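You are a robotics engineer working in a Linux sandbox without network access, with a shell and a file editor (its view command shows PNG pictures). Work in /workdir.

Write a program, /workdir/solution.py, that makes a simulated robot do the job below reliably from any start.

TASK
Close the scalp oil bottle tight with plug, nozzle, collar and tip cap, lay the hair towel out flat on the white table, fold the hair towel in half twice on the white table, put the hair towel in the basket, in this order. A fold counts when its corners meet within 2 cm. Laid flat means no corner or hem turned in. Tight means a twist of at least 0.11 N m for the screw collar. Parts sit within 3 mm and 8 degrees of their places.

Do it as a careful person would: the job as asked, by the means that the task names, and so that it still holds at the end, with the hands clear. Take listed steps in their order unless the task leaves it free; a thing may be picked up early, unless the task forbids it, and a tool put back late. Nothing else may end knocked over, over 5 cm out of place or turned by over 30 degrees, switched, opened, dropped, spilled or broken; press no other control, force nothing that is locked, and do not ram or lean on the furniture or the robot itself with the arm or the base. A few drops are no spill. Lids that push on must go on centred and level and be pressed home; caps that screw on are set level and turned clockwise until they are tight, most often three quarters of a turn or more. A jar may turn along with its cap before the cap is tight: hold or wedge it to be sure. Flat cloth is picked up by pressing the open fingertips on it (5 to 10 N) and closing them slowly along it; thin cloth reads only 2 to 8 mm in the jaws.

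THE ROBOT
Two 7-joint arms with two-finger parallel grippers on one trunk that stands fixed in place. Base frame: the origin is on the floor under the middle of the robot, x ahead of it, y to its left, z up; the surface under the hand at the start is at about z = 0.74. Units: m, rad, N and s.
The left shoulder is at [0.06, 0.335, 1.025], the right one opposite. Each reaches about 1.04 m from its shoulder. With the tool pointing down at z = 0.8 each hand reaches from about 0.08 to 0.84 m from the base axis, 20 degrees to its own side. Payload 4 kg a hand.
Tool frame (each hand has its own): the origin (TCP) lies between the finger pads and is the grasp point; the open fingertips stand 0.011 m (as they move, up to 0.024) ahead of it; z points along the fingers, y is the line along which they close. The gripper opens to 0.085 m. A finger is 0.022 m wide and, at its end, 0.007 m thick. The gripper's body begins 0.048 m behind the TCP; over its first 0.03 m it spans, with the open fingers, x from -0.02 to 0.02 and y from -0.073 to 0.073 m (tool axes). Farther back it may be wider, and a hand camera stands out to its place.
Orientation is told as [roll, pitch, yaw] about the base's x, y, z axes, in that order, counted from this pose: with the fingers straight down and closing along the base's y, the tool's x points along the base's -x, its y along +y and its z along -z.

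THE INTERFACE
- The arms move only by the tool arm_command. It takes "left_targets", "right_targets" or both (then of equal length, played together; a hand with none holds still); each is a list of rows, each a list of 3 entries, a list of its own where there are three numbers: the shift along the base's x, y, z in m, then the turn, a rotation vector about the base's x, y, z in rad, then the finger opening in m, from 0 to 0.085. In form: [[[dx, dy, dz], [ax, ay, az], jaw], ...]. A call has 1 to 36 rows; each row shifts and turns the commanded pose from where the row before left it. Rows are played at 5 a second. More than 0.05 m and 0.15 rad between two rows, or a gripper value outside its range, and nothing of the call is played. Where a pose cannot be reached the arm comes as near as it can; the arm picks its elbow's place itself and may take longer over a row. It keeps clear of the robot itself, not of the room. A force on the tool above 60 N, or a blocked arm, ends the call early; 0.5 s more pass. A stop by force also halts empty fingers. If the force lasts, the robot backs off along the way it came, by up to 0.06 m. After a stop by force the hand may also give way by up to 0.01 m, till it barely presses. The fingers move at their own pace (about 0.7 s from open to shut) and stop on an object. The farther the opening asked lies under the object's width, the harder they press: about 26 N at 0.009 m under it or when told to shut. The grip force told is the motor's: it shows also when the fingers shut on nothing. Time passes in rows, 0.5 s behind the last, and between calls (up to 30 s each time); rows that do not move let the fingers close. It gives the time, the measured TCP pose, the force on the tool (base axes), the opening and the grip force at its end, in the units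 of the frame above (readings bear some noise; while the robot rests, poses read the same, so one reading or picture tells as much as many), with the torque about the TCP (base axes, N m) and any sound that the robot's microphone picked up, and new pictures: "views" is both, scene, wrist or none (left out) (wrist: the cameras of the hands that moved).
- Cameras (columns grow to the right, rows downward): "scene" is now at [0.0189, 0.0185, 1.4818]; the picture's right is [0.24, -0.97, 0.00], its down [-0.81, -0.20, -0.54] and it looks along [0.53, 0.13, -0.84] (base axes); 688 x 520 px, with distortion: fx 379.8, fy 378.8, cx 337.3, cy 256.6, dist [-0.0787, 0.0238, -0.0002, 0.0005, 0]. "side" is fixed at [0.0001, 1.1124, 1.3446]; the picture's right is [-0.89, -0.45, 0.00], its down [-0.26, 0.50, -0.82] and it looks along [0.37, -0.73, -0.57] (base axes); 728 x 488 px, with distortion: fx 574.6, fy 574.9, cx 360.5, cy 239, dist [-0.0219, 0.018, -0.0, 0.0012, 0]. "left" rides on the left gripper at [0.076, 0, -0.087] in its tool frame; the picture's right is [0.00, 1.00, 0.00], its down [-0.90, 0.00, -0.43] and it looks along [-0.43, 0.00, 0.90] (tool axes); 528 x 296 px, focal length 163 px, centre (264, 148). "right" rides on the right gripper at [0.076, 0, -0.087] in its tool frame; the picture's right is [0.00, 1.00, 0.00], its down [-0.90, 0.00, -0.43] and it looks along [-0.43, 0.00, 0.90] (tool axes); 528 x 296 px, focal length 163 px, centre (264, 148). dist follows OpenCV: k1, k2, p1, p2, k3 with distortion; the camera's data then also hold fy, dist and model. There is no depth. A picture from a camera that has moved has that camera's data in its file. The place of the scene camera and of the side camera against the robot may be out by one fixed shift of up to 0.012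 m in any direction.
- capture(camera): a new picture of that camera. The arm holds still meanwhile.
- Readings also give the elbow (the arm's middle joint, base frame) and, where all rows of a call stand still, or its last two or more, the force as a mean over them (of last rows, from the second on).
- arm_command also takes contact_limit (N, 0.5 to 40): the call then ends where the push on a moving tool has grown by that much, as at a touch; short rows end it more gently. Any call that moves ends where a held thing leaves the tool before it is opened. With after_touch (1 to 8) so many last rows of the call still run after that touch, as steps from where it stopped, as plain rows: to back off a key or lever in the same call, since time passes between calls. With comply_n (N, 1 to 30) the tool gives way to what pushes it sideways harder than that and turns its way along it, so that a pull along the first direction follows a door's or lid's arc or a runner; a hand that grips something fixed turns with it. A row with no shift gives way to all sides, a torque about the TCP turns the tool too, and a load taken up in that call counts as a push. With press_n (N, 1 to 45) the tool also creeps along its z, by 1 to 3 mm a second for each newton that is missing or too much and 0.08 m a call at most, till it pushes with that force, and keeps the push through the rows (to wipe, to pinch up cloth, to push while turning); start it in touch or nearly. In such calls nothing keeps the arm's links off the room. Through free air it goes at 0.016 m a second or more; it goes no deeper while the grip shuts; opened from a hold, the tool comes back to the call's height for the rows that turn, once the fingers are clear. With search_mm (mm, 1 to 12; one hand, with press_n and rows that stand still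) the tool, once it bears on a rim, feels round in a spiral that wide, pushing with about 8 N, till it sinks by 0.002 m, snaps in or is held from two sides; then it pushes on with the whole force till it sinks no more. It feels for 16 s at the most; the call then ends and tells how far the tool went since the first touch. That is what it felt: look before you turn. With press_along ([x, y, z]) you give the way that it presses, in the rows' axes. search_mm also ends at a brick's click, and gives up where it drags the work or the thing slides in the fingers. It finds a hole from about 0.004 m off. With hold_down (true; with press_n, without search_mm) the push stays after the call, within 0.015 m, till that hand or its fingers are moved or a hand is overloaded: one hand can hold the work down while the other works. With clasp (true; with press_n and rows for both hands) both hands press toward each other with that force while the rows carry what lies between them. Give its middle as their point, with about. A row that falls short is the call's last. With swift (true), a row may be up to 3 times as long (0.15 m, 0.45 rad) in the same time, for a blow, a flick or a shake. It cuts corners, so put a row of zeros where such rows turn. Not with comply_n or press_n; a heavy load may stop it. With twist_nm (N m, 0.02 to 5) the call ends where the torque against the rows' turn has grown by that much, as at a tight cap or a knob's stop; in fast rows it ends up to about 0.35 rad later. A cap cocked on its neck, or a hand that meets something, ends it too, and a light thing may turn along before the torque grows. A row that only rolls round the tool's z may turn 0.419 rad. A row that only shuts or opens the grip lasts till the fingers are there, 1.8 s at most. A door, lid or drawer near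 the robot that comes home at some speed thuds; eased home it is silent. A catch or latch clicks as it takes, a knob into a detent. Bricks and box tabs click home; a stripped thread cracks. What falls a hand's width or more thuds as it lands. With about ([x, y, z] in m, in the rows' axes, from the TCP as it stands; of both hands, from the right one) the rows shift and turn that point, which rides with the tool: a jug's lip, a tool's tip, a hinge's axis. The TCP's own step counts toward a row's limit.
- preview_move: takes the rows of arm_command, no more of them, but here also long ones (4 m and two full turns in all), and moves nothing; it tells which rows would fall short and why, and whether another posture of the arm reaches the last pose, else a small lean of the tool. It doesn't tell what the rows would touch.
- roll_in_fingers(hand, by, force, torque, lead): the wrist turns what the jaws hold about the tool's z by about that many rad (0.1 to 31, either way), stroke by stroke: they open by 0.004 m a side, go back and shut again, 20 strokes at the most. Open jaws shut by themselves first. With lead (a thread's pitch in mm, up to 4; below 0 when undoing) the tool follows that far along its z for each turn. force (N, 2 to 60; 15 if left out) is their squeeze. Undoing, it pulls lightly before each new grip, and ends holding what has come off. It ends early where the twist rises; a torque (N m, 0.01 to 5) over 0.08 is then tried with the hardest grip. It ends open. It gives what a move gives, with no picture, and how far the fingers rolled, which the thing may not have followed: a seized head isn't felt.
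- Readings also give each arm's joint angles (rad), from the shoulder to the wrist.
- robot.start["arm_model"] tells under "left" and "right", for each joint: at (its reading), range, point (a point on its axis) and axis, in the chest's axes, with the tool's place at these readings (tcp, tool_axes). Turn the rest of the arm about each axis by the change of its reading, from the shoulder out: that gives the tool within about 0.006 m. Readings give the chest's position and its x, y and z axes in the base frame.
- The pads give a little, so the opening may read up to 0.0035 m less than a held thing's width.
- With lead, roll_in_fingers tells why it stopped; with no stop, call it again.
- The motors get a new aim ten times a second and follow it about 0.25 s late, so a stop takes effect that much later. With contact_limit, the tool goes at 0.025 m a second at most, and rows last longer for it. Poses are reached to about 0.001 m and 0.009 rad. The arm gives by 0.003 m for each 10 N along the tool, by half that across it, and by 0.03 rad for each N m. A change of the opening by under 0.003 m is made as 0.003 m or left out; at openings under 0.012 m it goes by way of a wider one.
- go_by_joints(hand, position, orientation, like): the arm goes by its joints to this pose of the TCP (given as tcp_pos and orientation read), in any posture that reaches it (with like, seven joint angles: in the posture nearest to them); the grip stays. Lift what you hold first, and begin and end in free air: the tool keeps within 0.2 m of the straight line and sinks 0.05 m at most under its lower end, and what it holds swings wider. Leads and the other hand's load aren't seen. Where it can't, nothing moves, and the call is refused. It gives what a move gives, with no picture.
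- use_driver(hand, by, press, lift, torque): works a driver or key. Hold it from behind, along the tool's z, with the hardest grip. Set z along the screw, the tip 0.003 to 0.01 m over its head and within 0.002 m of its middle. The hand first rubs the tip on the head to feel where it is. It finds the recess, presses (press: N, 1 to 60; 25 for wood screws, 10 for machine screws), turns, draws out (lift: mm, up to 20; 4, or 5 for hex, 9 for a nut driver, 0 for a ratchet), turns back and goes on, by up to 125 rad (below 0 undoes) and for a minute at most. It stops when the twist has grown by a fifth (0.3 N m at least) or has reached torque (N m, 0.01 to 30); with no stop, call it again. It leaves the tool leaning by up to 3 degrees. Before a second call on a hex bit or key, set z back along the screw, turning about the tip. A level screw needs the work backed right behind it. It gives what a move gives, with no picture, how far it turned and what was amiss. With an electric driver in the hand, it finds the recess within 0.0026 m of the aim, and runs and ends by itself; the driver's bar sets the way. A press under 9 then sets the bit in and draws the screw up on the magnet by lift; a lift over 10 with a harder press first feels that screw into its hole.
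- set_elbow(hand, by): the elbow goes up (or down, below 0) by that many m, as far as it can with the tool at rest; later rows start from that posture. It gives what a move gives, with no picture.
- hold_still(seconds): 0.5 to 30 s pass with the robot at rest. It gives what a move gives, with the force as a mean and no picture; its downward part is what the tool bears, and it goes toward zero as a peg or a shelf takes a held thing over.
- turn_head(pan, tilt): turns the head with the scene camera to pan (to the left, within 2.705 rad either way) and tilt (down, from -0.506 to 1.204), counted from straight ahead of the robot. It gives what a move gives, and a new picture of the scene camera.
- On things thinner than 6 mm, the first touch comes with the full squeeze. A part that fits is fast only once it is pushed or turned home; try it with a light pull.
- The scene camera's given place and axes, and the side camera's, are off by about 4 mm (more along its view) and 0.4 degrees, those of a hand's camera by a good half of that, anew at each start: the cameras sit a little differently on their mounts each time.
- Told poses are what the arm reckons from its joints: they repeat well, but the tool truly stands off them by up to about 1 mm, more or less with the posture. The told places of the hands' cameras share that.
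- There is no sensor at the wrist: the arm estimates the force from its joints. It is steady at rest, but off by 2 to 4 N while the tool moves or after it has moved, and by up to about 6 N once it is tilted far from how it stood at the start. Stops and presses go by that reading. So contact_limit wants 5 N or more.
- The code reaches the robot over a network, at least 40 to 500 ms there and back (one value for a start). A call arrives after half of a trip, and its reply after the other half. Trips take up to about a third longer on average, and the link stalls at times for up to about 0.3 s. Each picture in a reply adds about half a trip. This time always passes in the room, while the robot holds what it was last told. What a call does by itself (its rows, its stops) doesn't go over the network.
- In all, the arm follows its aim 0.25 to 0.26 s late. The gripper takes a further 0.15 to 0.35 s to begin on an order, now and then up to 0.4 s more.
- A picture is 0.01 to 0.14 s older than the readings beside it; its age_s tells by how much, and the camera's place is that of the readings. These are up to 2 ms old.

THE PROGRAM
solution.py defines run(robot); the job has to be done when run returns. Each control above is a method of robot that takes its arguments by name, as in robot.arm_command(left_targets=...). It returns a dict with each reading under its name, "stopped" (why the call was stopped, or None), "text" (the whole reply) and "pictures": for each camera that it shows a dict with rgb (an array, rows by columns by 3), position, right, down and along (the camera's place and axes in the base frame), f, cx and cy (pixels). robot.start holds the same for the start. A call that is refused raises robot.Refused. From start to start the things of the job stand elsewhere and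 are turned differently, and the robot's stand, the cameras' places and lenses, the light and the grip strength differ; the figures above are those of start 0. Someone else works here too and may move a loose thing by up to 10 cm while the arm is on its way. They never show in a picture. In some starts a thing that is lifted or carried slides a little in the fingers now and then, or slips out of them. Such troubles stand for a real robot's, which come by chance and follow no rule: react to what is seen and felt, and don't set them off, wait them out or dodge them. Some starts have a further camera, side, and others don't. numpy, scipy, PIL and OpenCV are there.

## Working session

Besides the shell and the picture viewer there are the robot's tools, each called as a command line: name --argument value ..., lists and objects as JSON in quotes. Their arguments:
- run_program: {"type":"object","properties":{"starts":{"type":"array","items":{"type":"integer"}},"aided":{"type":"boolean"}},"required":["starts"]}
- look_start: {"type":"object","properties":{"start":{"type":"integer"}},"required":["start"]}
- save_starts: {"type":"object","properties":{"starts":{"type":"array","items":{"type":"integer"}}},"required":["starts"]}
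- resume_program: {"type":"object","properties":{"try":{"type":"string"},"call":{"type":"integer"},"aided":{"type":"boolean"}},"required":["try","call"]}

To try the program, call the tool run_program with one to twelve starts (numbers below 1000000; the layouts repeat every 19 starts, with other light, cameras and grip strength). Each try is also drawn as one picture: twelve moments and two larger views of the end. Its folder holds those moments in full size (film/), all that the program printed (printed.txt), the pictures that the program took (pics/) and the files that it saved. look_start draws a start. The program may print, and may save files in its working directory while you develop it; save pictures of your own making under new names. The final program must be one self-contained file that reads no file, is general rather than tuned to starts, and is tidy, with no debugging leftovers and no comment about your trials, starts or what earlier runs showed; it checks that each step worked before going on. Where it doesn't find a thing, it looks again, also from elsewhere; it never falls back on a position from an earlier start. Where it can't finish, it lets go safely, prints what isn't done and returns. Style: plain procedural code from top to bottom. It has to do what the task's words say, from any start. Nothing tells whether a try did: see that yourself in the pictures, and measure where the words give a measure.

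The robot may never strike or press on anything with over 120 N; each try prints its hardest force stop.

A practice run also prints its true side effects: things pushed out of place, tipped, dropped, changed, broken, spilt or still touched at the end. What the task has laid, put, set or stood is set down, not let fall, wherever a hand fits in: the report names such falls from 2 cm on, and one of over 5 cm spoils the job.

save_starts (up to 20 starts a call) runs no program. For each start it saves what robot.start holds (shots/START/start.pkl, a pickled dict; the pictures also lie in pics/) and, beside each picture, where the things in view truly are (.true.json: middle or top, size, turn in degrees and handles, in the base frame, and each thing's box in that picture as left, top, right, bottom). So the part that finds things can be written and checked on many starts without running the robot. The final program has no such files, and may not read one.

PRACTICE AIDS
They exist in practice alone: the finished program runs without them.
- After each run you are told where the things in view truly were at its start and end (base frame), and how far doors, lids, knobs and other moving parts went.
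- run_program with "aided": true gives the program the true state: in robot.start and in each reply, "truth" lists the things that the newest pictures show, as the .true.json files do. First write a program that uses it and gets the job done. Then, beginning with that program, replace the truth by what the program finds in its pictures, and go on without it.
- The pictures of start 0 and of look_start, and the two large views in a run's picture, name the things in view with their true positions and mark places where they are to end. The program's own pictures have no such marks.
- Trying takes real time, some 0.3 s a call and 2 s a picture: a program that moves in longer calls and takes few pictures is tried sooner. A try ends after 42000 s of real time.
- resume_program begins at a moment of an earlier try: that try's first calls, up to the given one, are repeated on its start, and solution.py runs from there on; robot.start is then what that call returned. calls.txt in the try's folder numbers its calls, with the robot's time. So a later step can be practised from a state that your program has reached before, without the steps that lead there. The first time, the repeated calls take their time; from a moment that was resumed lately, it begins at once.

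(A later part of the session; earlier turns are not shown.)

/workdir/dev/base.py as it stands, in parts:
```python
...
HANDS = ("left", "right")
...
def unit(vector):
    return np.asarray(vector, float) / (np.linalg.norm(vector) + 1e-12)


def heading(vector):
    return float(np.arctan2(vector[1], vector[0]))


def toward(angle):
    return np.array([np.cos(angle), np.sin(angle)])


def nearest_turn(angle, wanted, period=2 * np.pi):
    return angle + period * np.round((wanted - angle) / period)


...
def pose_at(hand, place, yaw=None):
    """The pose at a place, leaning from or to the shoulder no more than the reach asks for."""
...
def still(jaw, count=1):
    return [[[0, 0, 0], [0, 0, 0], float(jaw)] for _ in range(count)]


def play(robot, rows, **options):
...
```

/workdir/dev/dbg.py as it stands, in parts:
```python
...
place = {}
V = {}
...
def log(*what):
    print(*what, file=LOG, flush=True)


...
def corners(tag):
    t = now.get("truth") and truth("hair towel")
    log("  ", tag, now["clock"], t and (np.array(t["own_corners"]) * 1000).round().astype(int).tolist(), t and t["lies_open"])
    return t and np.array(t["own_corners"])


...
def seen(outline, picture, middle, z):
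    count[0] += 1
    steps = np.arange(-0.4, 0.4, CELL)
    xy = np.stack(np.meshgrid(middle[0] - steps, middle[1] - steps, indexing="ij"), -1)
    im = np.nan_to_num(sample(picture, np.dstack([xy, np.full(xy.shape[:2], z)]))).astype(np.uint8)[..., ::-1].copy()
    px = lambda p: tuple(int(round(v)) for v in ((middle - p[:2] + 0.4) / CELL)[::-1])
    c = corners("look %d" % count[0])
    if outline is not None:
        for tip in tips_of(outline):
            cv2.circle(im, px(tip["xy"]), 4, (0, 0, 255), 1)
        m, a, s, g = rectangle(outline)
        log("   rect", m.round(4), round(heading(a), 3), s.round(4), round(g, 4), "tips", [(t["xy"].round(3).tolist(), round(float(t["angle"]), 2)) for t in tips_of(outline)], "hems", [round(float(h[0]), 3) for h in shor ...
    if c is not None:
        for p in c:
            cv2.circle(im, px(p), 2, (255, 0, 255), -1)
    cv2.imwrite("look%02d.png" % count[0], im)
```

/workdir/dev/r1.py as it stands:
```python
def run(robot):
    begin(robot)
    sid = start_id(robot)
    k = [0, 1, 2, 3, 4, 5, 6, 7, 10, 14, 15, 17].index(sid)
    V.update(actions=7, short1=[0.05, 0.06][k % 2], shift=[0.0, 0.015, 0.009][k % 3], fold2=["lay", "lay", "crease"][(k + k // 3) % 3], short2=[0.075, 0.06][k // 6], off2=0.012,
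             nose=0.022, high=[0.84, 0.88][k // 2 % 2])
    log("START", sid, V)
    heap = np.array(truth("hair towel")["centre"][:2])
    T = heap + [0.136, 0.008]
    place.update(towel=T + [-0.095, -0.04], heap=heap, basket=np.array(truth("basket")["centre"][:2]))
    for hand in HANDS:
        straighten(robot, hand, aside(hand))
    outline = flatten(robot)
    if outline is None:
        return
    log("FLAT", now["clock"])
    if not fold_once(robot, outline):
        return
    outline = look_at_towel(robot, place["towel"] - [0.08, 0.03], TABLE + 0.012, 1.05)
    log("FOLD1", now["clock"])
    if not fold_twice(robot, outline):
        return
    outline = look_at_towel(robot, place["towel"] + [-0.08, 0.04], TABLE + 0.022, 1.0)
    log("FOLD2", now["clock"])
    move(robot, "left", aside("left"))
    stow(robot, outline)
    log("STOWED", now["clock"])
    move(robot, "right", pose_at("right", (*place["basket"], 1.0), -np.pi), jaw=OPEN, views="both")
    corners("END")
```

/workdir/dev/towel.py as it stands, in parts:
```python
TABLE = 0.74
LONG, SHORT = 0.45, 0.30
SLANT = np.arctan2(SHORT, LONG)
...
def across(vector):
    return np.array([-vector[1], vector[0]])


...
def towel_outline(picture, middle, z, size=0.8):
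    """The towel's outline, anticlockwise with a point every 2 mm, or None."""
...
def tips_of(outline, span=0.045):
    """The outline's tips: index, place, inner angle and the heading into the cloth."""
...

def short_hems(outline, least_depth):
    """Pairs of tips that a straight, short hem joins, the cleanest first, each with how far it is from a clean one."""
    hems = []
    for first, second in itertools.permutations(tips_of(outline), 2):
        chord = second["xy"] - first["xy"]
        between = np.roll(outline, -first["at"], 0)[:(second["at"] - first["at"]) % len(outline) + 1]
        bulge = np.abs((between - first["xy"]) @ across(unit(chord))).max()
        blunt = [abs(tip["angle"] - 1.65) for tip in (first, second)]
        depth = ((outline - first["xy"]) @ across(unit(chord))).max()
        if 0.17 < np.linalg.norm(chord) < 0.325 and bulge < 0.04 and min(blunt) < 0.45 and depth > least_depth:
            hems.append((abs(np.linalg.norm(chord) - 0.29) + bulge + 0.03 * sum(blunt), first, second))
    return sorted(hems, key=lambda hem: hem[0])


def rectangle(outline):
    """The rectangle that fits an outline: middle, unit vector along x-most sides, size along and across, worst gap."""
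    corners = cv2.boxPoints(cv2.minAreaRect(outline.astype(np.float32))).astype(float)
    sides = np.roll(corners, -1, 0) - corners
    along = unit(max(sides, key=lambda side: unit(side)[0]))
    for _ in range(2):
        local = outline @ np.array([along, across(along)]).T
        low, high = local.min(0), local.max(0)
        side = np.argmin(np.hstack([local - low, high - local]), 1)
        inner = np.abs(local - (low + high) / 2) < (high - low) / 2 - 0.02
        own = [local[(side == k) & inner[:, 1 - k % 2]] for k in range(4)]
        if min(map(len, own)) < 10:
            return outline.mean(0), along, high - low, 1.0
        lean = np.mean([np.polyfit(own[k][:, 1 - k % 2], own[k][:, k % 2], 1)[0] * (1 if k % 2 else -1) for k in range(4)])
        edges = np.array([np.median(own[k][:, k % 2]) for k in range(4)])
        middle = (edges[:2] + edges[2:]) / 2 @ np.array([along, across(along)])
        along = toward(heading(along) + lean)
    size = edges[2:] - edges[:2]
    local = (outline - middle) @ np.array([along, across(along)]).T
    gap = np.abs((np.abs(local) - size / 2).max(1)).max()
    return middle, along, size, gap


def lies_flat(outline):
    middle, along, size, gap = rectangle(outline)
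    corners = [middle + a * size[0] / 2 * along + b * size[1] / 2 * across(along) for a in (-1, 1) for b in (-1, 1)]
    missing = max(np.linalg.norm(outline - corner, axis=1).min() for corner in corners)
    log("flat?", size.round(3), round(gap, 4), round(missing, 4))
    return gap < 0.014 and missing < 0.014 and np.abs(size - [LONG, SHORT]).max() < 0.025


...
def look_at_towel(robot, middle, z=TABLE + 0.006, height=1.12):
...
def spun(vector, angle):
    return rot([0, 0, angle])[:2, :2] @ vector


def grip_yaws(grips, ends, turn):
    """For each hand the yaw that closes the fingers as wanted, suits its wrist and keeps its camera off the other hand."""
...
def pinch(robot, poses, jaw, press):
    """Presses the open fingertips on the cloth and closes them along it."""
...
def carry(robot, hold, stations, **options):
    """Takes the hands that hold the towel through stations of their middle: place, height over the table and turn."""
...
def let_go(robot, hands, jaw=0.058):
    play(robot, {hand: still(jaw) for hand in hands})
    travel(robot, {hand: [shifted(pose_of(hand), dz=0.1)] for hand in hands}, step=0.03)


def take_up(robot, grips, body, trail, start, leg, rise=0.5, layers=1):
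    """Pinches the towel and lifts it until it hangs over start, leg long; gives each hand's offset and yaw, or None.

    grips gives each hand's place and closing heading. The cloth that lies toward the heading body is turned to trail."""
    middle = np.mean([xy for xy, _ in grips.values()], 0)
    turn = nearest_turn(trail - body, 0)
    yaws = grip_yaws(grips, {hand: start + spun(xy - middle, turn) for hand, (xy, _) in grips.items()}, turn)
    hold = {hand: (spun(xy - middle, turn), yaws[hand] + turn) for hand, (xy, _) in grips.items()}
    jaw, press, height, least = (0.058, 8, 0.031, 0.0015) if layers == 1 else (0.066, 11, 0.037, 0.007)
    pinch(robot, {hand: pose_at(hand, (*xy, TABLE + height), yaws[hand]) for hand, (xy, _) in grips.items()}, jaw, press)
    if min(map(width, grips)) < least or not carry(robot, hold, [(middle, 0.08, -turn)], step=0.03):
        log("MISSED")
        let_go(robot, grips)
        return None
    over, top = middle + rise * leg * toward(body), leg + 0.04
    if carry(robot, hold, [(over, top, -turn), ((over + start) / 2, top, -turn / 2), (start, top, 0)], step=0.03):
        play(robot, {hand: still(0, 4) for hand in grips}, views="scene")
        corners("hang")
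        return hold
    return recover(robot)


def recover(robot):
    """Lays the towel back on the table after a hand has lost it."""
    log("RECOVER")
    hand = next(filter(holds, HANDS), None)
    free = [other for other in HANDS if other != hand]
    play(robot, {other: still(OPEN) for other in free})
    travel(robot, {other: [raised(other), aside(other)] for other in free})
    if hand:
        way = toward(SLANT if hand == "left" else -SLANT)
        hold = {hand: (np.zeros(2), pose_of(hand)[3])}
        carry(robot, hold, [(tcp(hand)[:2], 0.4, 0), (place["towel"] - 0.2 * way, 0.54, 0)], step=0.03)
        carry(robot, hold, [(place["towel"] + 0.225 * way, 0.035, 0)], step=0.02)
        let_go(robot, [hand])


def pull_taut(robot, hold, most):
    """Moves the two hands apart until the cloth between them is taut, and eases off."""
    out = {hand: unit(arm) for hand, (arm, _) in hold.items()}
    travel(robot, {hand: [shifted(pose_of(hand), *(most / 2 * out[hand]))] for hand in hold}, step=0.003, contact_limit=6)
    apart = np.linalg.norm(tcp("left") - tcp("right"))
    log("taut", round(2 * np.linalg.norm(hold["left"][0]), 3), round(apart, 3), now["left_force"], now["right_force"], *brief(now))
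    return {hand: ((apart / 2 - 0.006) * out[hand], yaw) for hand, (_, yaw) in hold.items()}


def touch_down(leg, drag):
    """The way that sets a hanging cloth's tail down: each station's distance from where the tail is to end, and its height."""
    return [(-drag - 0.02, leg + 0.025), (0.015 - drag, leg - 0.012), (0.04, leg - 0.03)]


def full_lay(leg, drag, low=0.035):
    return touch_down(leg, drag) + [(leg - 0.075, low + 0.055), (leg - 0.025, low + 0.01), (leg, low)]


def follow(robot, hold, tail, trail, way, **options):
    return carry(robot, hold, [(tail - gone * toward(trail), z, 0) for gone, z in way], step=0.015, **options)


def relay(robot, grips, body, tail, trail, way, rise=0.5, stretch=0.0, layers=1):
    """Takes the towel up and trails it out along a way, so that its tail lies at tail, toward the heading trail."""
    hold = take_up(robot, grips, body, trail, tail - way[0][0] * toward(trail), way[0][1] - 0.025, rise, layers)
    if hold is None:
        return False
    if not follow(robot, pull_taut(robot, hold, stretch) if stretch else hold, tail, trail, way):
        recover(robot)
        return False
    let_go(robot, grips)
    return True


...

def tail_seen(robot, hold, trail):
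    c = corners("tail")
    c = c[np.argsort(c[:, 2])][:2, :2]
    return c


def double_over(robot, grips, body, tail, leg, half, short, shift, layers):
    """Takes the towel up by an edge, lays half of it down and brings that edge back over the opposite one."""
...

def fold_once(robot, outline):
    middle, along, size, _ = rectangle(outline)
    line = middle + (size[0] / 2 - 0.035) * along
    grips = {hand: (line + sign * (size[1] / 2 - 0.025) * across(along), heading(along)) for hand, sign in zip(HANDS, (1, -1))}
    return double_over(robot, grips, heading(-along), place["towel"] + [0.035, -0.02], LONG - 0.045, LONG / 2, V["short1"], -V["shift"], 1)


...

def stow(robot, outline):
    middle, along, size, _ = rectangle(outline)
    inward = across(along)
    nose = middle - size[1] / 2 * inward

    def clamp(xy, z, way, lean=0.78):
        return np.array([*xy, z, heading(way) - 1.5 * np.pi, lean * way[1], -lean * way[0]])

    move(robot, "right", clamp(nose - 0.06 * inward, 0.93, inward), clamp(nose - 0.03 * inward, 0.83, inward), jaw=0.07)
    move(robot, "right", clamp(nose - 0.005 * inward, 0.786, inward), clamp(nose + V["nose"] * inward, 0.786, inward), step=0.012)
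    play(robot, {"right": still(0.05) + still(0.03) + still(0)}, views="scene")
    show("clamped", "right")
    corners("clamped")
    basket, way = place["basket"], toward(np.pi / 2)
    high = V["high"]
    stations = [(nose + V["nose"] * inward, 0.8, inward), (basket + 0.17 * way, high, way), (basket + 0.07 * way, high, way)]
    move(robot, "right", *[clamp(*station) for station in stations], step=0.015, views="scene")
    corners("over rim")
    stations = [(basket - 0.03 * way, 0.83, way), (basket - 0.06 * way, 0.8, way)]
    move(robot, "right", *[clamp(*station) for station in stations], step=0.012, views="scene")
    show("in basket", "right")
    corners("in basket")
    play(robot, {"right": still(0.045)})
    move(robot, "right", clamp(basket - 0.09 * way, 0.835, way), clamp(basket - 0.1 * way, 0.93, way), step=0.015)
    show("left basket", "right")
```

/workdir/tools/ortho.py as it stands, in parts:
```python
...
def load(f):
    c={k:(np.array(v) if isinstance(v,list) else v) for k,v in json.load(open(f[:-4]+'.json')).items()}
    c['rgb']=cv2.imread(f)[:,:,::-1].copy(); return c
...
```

```bash
cd /workdir && python3 - <<'E'
t=open('dev/towel.py').read()
def between(a,b): return t[t.index(a):t.index(b)]
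t=t.replace(between('def short_hems','def rectangle'),'''def straight_hems(outline):
    """The hems that run straight from tip to tip, the cleanest first."""
    hems = []
    for first, second in itertools.permutations(tips_of(outline), 2):
        chord = second["xy"] - first["xy"]
        inward, span = across(unit(chord)), np.linalg.norm(chord)
        between = np.roll(outline, -first["at"], 0)[:(second["at"] - first["at"]) % len(outline) + 1]
        bulge = np.abs((between - first["xy"]) @ inward).max()
        blunt = [abs(tip["angle"] - 1.62) for tip in (first, second)]
        length, leg = (SHORT, LONG) if span < 0.34 else (LONG, SHORT)
        flaw = abs(span - length + 0.01) + bulge + 0.03 * sum(blunt)
        if bulge < 0.04 and min(blunt) < 0.45 and ((outline - first["xy"]) @ inward).max() > 0.72 * leg:
            hems.append({"tips": (first, second), "body": heading(inward), "leg": leg, "flaw": flaw, "clean": flaw < 0.05 and max(blunt) < 0.45})
    return sorted(hems, key=lambda hem: hem["flaw"])


''')
t=t.replace(between('def take_up','def recover'),'''def take_hold(robot, grips, end, turn=0.0, layers=1, wider=0.0):
    """Pinches the towel at grips, each a place and a closing heading, to carry it to end and turn it on the way.

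    Gives each hand's offset from the middle of the grips and its yaw, as they are to be there, or None."""
    middle = np.mean([xy for xy, _ in grips.values()], 0)
    arms = {hand: spun(xy - middle + wider / 2 * unit(xy - middle), turn) for hand, (xy, _) in grips.items()}
    yaws = grip_yaws(grips, {hand: end + arm for hand, arm in arms.items()}, turn)
    jaw, press, height, least = (0.058, 8, 0.031, 0.0015) if layers == 1 else (0.066, 11, 0.037, 0.006)
    pinch(robot, {hand: pose_at(hand, (*xy, TABLE + height), yaws[hand]) for hand, (xy, _) in grips.items()}, jaw, press)
    hold = {hand: (arm, yaws[hand] + turn) for hand, arm in arms.items()}
    if min(map(width, grips)) > least and carry(robot, hold, [(middle, 0.055, -turn)], step=0.02):
        return hold
    log("MISSED")
    let_go(robot, grips)
    return None


def take_up(robot, grips, body, trail, start, leg, rise=0.5, layers=1, wider=0.0):
    """Lifts the towel until it hangs over start, leg long. The cloth that lay toward the heading body is turned to trail."""
    middle = np.mean([xy for xy, _ in grips.values()], 0)
    turn = nearest_turn(trail - body, 0)
    hold = take_hold(robot, grips, start, turn, layers, wider)
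    if hold is None:
        return None
    over, top = middle + rise * leg * toward(body), leg + 0.04
    if carry(robot, hold, [(over, top, -turn), ((over + start) / 2, top, -turn / 2), (start, top, 0)], step=0.03):
        play(robot, {hand: still(0, 4) for hand in grips}, views="scene")
        corners("hang")
        return hold
    return recover(robot)


''')
t=t.replace(between('def pull_taut','def touch_down'),'')
t=t.replace(between('def relay','def tail_seen'),'''def relay(robot, grips, body, tail, trail, way, rise=0.5, wider=0.0, layers=1):
    """Takes the towel up and trails it out along a way, so that its tail lies at tail, toward the heading trail."""
    hold = take_up(robot, grips, body, trail, tail - way[0][0] * toward(trail), way[0][1] - 0.025, rise, layers, wider)
    if hold is None:
        return False
    if not follow(robot, hold, tail, trail, way):
        recover(robot)
        return False
    let_go(robot, grips)
    return True


def at_tip(tip, depth=0.042):
    return tip["xy"] + depth * toward(tip["into"]), tip["into"] + np.pi / 2


def on_hem(tip, other, body, depth):
    if tip["angle"] < 1.2:
        return at_tip(tip)
    return tip["xy"] + depth * toward(body) + 0.025 * unit(other["xy"] - tip["xy"]), body


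def lay_by_hem(robot, hem, depth):
    trail = hem["trail"]
    pair = hem["tips"][::-1] if trail == np.pi else hem["tips"]
    grips = {"left": on_hem(*pair, hem["body"], depth), "right": on_hem(*pair[::-1], hem["body"], depth)}
    tail = place["towel"] + (hem["leg"] / 2 - 0.005) * toward(trail)
    return relay(robot, grips, hem["body"], tail, trail, full_lay(hem["leg"] - 0.03, 0.015), wider=0.0 if hem["clean"] else 0.01)


def flatten(robot):
    middle = place["towel"]
    looked, last, misses = place["heap"], None, 0
    for _ in range(V["actions"]):
        outline = look_at_towel(robot, looked)
        looked = middle
        if lies_flat(outline):
            return outline
        tips = tips_of(outline)
        ends = max(itertools.combinations(tips, 2), key=lambda pair: np.linalg.norm(pair[0]["xy"] - pair[1]["xy"]), default=None)
        hems = straight_hems(outline) if cv2.contourArea(outline.astype(np.float32)) > 0.27 * LONG * SHORT else []
        for hem in hems:
            hem["trail"] = -np.pi / 2 if hem["leg"] == SHORT else 0.0 if np.cos(hem["body"]) > 0 else np.pi
        hems = [hem for hem in hems if np.cos(hem["body"] - hem["trail"]) > 0 and (hem["clean"] or (hem["trail"] == 0 and hem["flaw"] < 0.14))]
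        if hems and last != "tip" and misses < 3:
            hem = min(hems, key=lambda hem: hem["flaw"] + 0.05 * (not hem["clean"]) + 0.04 * (hem["trail"] == last))
            step = hem["trail"]
            log("ACTION hem", round(step, 1), hem["clean"], round(hem["flaw"], 3), [round(float(tip["angle"]), 2) for tip in hem["tips"]])
            done = lay_by_hem(robot, hem, V["depth"] + 0.005 * misses)
        elif ends and last != "diagonal" and misses < 2 and np.linalg.norm(ends[0]["xy"] - ends[1]["xy"]) > 0.48:
            pair = sorted(ends, key=lambda tip: -tip["xy"] @ toward(1.0))
            line = pair[0]["xy"] - pair[1]["xy"]
            step, trail = "diagonal", SLANT + np.pi / 2
            log("ACTION", step)
            done = relay(robot, dict(zip(HANDS, map(at_tip, pair))), heading(across(line)), middle + 0.25 * toward(trail), trail, full_lay(0.25, 0),
                         rise=0, wider=np.clip(0.545 - np.linalg.norm(line), 0, 0.04))
        else:
            tips.sort(key=lambda tip: -np.linalg.norm(tip["xy"] - outline.mean(0)))
            tip = min(tips, key=lambda tip: tip["xy"] @ toward(SLANT)) if last == "tip" and not misses else tips[misses % len(tips)]
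            step = "tip"
            log("ACTION", step)
            done = relay(robot, {"left": at_tip(tip)}, tip["into"], middle - 0.245 * toward(SLANT), SLANT + np.pi, full_lay(0.47, 0.055), rise=0.2)
        last, misses = (step, 0) if done else (last, misses + 1)
    return None


''')
t=t.replace(between('def fold_once','def stow'),'''def fold_over(robot, grips, body, length, depth, short, shift, layers):
    """Pinches a hem, depth inside it, and carries it over to the opposite one, which lies length away."""
    middle, ahead = np.mean([xy for xy, _ in grips.values()], 0), toward(body)
    half, last, low = length / 2 - depth, length - depth - short, 0.026 + 0.017 * layers
    hold = take_hold(robot, grips, middle + last * ahead, layers=layers)
    if hold is None:
        return False
    way = [(0.25 * half, 0.05 + 0.2 * half), (half, half - 0.005), (last - 0.042, low + 0.047), (last - 0.012, low + 0.012), (last, low)]
    stations = [(middle + gone * ahead + gone / last * shift * across(ahead), z, 0) for gone, z in way]
    if not carry(robot, hold, stations, step=0.015, views="both"):
        recover(robot)
        return False
    corners("placed")
    let_go(robot, grips)
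    return True


def fold_once(robot, outline):
    middle, along, size, _ = rectangle(outline)
    line = middle + (size[0] / 2 - V["depth"]) * along
    grips = {hand: (line + sign * (size[1] / 2 - 0.025) * across(along), heading(along)) for hand, sign in zip(HANDS, (1, -1))}
    if V["kind"] == "lay":
        return double_over(robot, grips, heading(-along), place["towel"] + [0.035, -0.02], LONG - 0.03, LONG / 2, V["short1"] - 0.01, -V["shift"], 1)
    return fold_over(robot, grips, heading(-along), size[0], V["depth"], V["short1"], -V["shift"], 1)


def fold_twice(robot, outline):
    middle, along, size, _ = rectangle(outline)
    side = across(along) * (1 if V["kind"] == "lay" else -1)
    depth = V["depth2"] + V["shift"] / 4
    line = middle + (size[1] / 2 - depth) * side
    grips = {hand: (line + sign * (size[0] / 2 - 0.028) * along, heading(side)) for hand, sign in zip(HANDS, (1, -1))}
    if V["kind"] == "lay":
        return double_over(robot, grips, heading(-side), place["towel"] + [-0.075, 0.115], SHORT - 0.025, SHORT / 2 + 0.005, V["short2"], 0, 2)
    return fold_over(robot, grips, heading(-side), size[1], depth, V["short2"], 0, 2)


''')
t=t.replace("""    c = corners("tail")
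    c = c[np.argsort(c[:, 2])][:2, :2]
    return c""","""    c = corners("tail")
    return c[np.argsort(c[:, 2])][:2, :2]""")
open('dev/towel.py','w').write(t)
d=open('dev/dbg.py').read()
d=d.replace('[round(float(h[0]), 3) for h in short_hems(outline, 0.2)]','[(round(h["body"], 1), round(float(h["flaw"]), 3)) for h in straight_hems(outline)]')
open('dev/dbg.py','w').write(d)
r=open('dev/r1.py').read()
a=r.index('    V.update'); b=r.index('    log("START"')
r=r[:a]+'''    V.update(actions=9, depth=[0.013, 0.019, 0.025][k % 3], depth2=[0.015, 0.024][k % 2], kind="lay" if k in (3, 4, 8, 9) else "over", short1=[0.045, 0.06][k // 2 % 2],
             shift=[0.0, 0.015, 0.015, 0.008][k % 4], short2=[0.05, 0.07][k // 6], nose=0.022, high=[0.84, 0.88][k // 3 % 2])
'''+r[b:]
r=r.replace("T + [-0.095, -0.04]","T + [-0.095, -0.033]").replace('place["towel"] - [0.08, 0.03]','place["towel"] - [0.09, 0.0]').replace('place["towel"] + [-0.08, 0.04]','place["towel"] + [-0.09, 0.06]')
open('dev/r1.py','w').write(r)
E
cat dev/base.py dev/ids.py dev/see.py dev/dbg.py dev/towel.py dev/r1.py > solution.py && python3 tools/mock.py 027 0 0,1,2,3,6,7,8 && cut -c1-230 /tmp/mock/log.txt | grep -v "^   \|pinched" | sed 's/, \[[-0-9., ]*\])/)/g' | tail -n +10; python3 tools/mock.py 027 3 0,1,2,3 ; cat > tools/t5.py <<'E'
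import sys,os,glob
os.chdir('/tmp')
exec(open('/workdir/solution.py').read())
sys.path.insert(0,'/workdir/tools'); from ortho import load
for s in sys.argv[2].split(','):
    fs=sorted(glob.glob(f'/workdir/runs/{sys.argv[1]}_start{s}/pics/*_left.png'))[int(sys.argv[3]):]
    print(s,end=': ')
    for f in fs[2:5]:
        p=load(f); m=np.array(p['position'][:2])-[0,.076]
        o=towel_outline(p,m,.746)
        print([(round(h['body'],1),round(float(h['flaw']),3),int(h['clean'])) for h in straight_hems(o)],end=' | ')
    print()
E
python3 tools/t5.py 027 0,1,3,4,7,15,17 2
```

```text
worst wrist 2.734994106965119 203.8
carry  [([0.606, 0.504, 1.03, -2.856, 0.0, -0.0], 0.008), ([0.234, 0.224, 1.03, -2.841, 0.0, -0.0], 0.008)]
carry  [([0.756, 0.279, 0.775, -2.856, 0.0, -0.0], 0.008), ([0.384, -0.001, 0.775, -2.841, 0.0, -0.0], 0.008)]
flat? [0.387 0.153] 0.0771 0.0823
ACTION hem 0.0 False 0.101 [1.73, 0.5]
carry  [([0.362, 0.202, 0.795, -1.563, 0.0, -0.0], 0.008), ([0.381, -0.01, 0.795, -2.361, 0.0, -0.0], 0.008)]
carry  [([0.816, 0.245, 1.2, -1.571, -0.078, -0.655], 0.008), ([0.834, 0.033, 1.2, -2.368, 0.395, -0.831], 0.008)]
carry  [([0.361, 0.245, 0.775, -1.571, -0.0, -0.0], 0.008), ([0.379, 0.033, 0.775, -2.368, 0.0, -0.0], 0.008)]
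flat? [0.417 0.24 ] 0.0403 0.0331
ACTION hem -1.6 True 0.017 [1.72, 1.44]
carry  [([0.742, 0.26, 0.795, -3.124, -0.0, 0.0], 0.008), ([0.352, 0.253, 0.795, -3.124, -0.0, -0.0], 0.008)]
carry  [([0.765, -0.041, 1.05, -3.142, -0.245, -0.459], 0.008), ([0.375, -0.041, 1.05, -3.142, -0.0, -0.0], 0.008)]
carry  [([0.765, 0.264, 0.775, -3.142, -0.0, -0.0], 0.008), ([0.375, 0.264, 0.775, -3.142, -0.0, -0.0], 0.008)]
flat? [0.441 0.292] 0.0044 0.0067
FLAT 133.6
carry  [([0.761, 0.248, 0.795, -1.573, 0.0, -0.0], 0.008), ([0.761, 0.006, 0.795, -1.573, 0.105, -0.216], 0.008)]
carry  [([0.378, 0.248, 0.783, -1.573, 0.0, -0.0], 0.008), ([0.378, 0.006, 0.783, -1.573, 0.0, -0.0], 0.008)]
FOLD1 156.4
carry  [([0.554, 0.004, 0.795, -3.133, -0.0, -0.0], 0.008), ([0.385, 0.002, 0.795, 0.009, 0.0, 0.0], 0.008)]
carry  [([0.552, 0.231, 0.8, -3.133, -0.0, -0.0], 0.008), ([0.383, 0.23, 0.8, 0.009, 0.0, 0.0], 0.008)]
FOLD2 180.6
clamped t 189.8 r 1 r [0.479, 0.136, 0.786, -3.057, 0.777, 0.066] F [0.0, 0.0, 0.0] w 0.008 0.0 
in basket t 197.8 r 1 r [0.495, -0.248, 0.8, -3.142, 0.78, 0.0] F [0.0, 0.0, 0.0] w 0.008 0.0 
left basket t 201.8 r 1 r [0.495, -0.288, 0.93, -3.142, 0.78, 0.0] F [0.0, 0.0, 0.0] w 0.045 0.0 
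STOWED 201.8
worst wrist 2.8703932229189753 271.2
0: [(-1.5, 0.064, 0), (0.0, 0.099, 0)] | [(-1.6, 0.019, 1), (0.0, 0.079, 0)] | [(-1.6, 0.023, 1), (0.1, 0.035, 1)] | 
1: [(-0.0, 0.076, 0), (-1.5, 0.095, 0), (-1.7, 0.192, 0)] | [(-1.5, 0.035, 1), (0.0, 0.085, 0)] | [(-1.6, 0.026, 1), (0.0, 0.083, 0)] | 
3: [(0.2, 0.082, 0)] | [(-1.6, 0.051, 0), (-0.1, 0.083, 0), (3.0, 0.119, 0)] | [(-3.1, 0.018, 1), (0.0, 0.074, 0), (-1.5, 0.077, 0), (1.6, 0.085, 0)] | 
4: [(-1.5, 0.059, 0), (0.0, 0.081, 0)] | [(-1.5, 0.021, 1), (0.1, 0.037, 1), (-3.1, 0.113, 0)] | [(-1.5, 0.032, 1), (0.1, 0.048, 1), (-3.1, 0.113, 0)] | 
7: [(-1.5, 0.061, 0), (-0.0, 0.079, 0)] | [(-1.5, 0.023, 1), (0.1, 0.078, 0)] | [(-1.6, 0.023, 1), (0.1, 0.032, 1)] | 
15: [(1.2, 0.224, 0)] | [(1.0, 0.232, 0)] | [(-1.4, 0.066, 0), (-0.1, 0.093, 0)] | 
17: [(-1.4, 0.03, 1), (0.1, 0.098, 0), (-3.1, 0.236, 0)] | [(-1.6, 0.018, 1), (-0.1, 0.102, 0)] | [] | 
```

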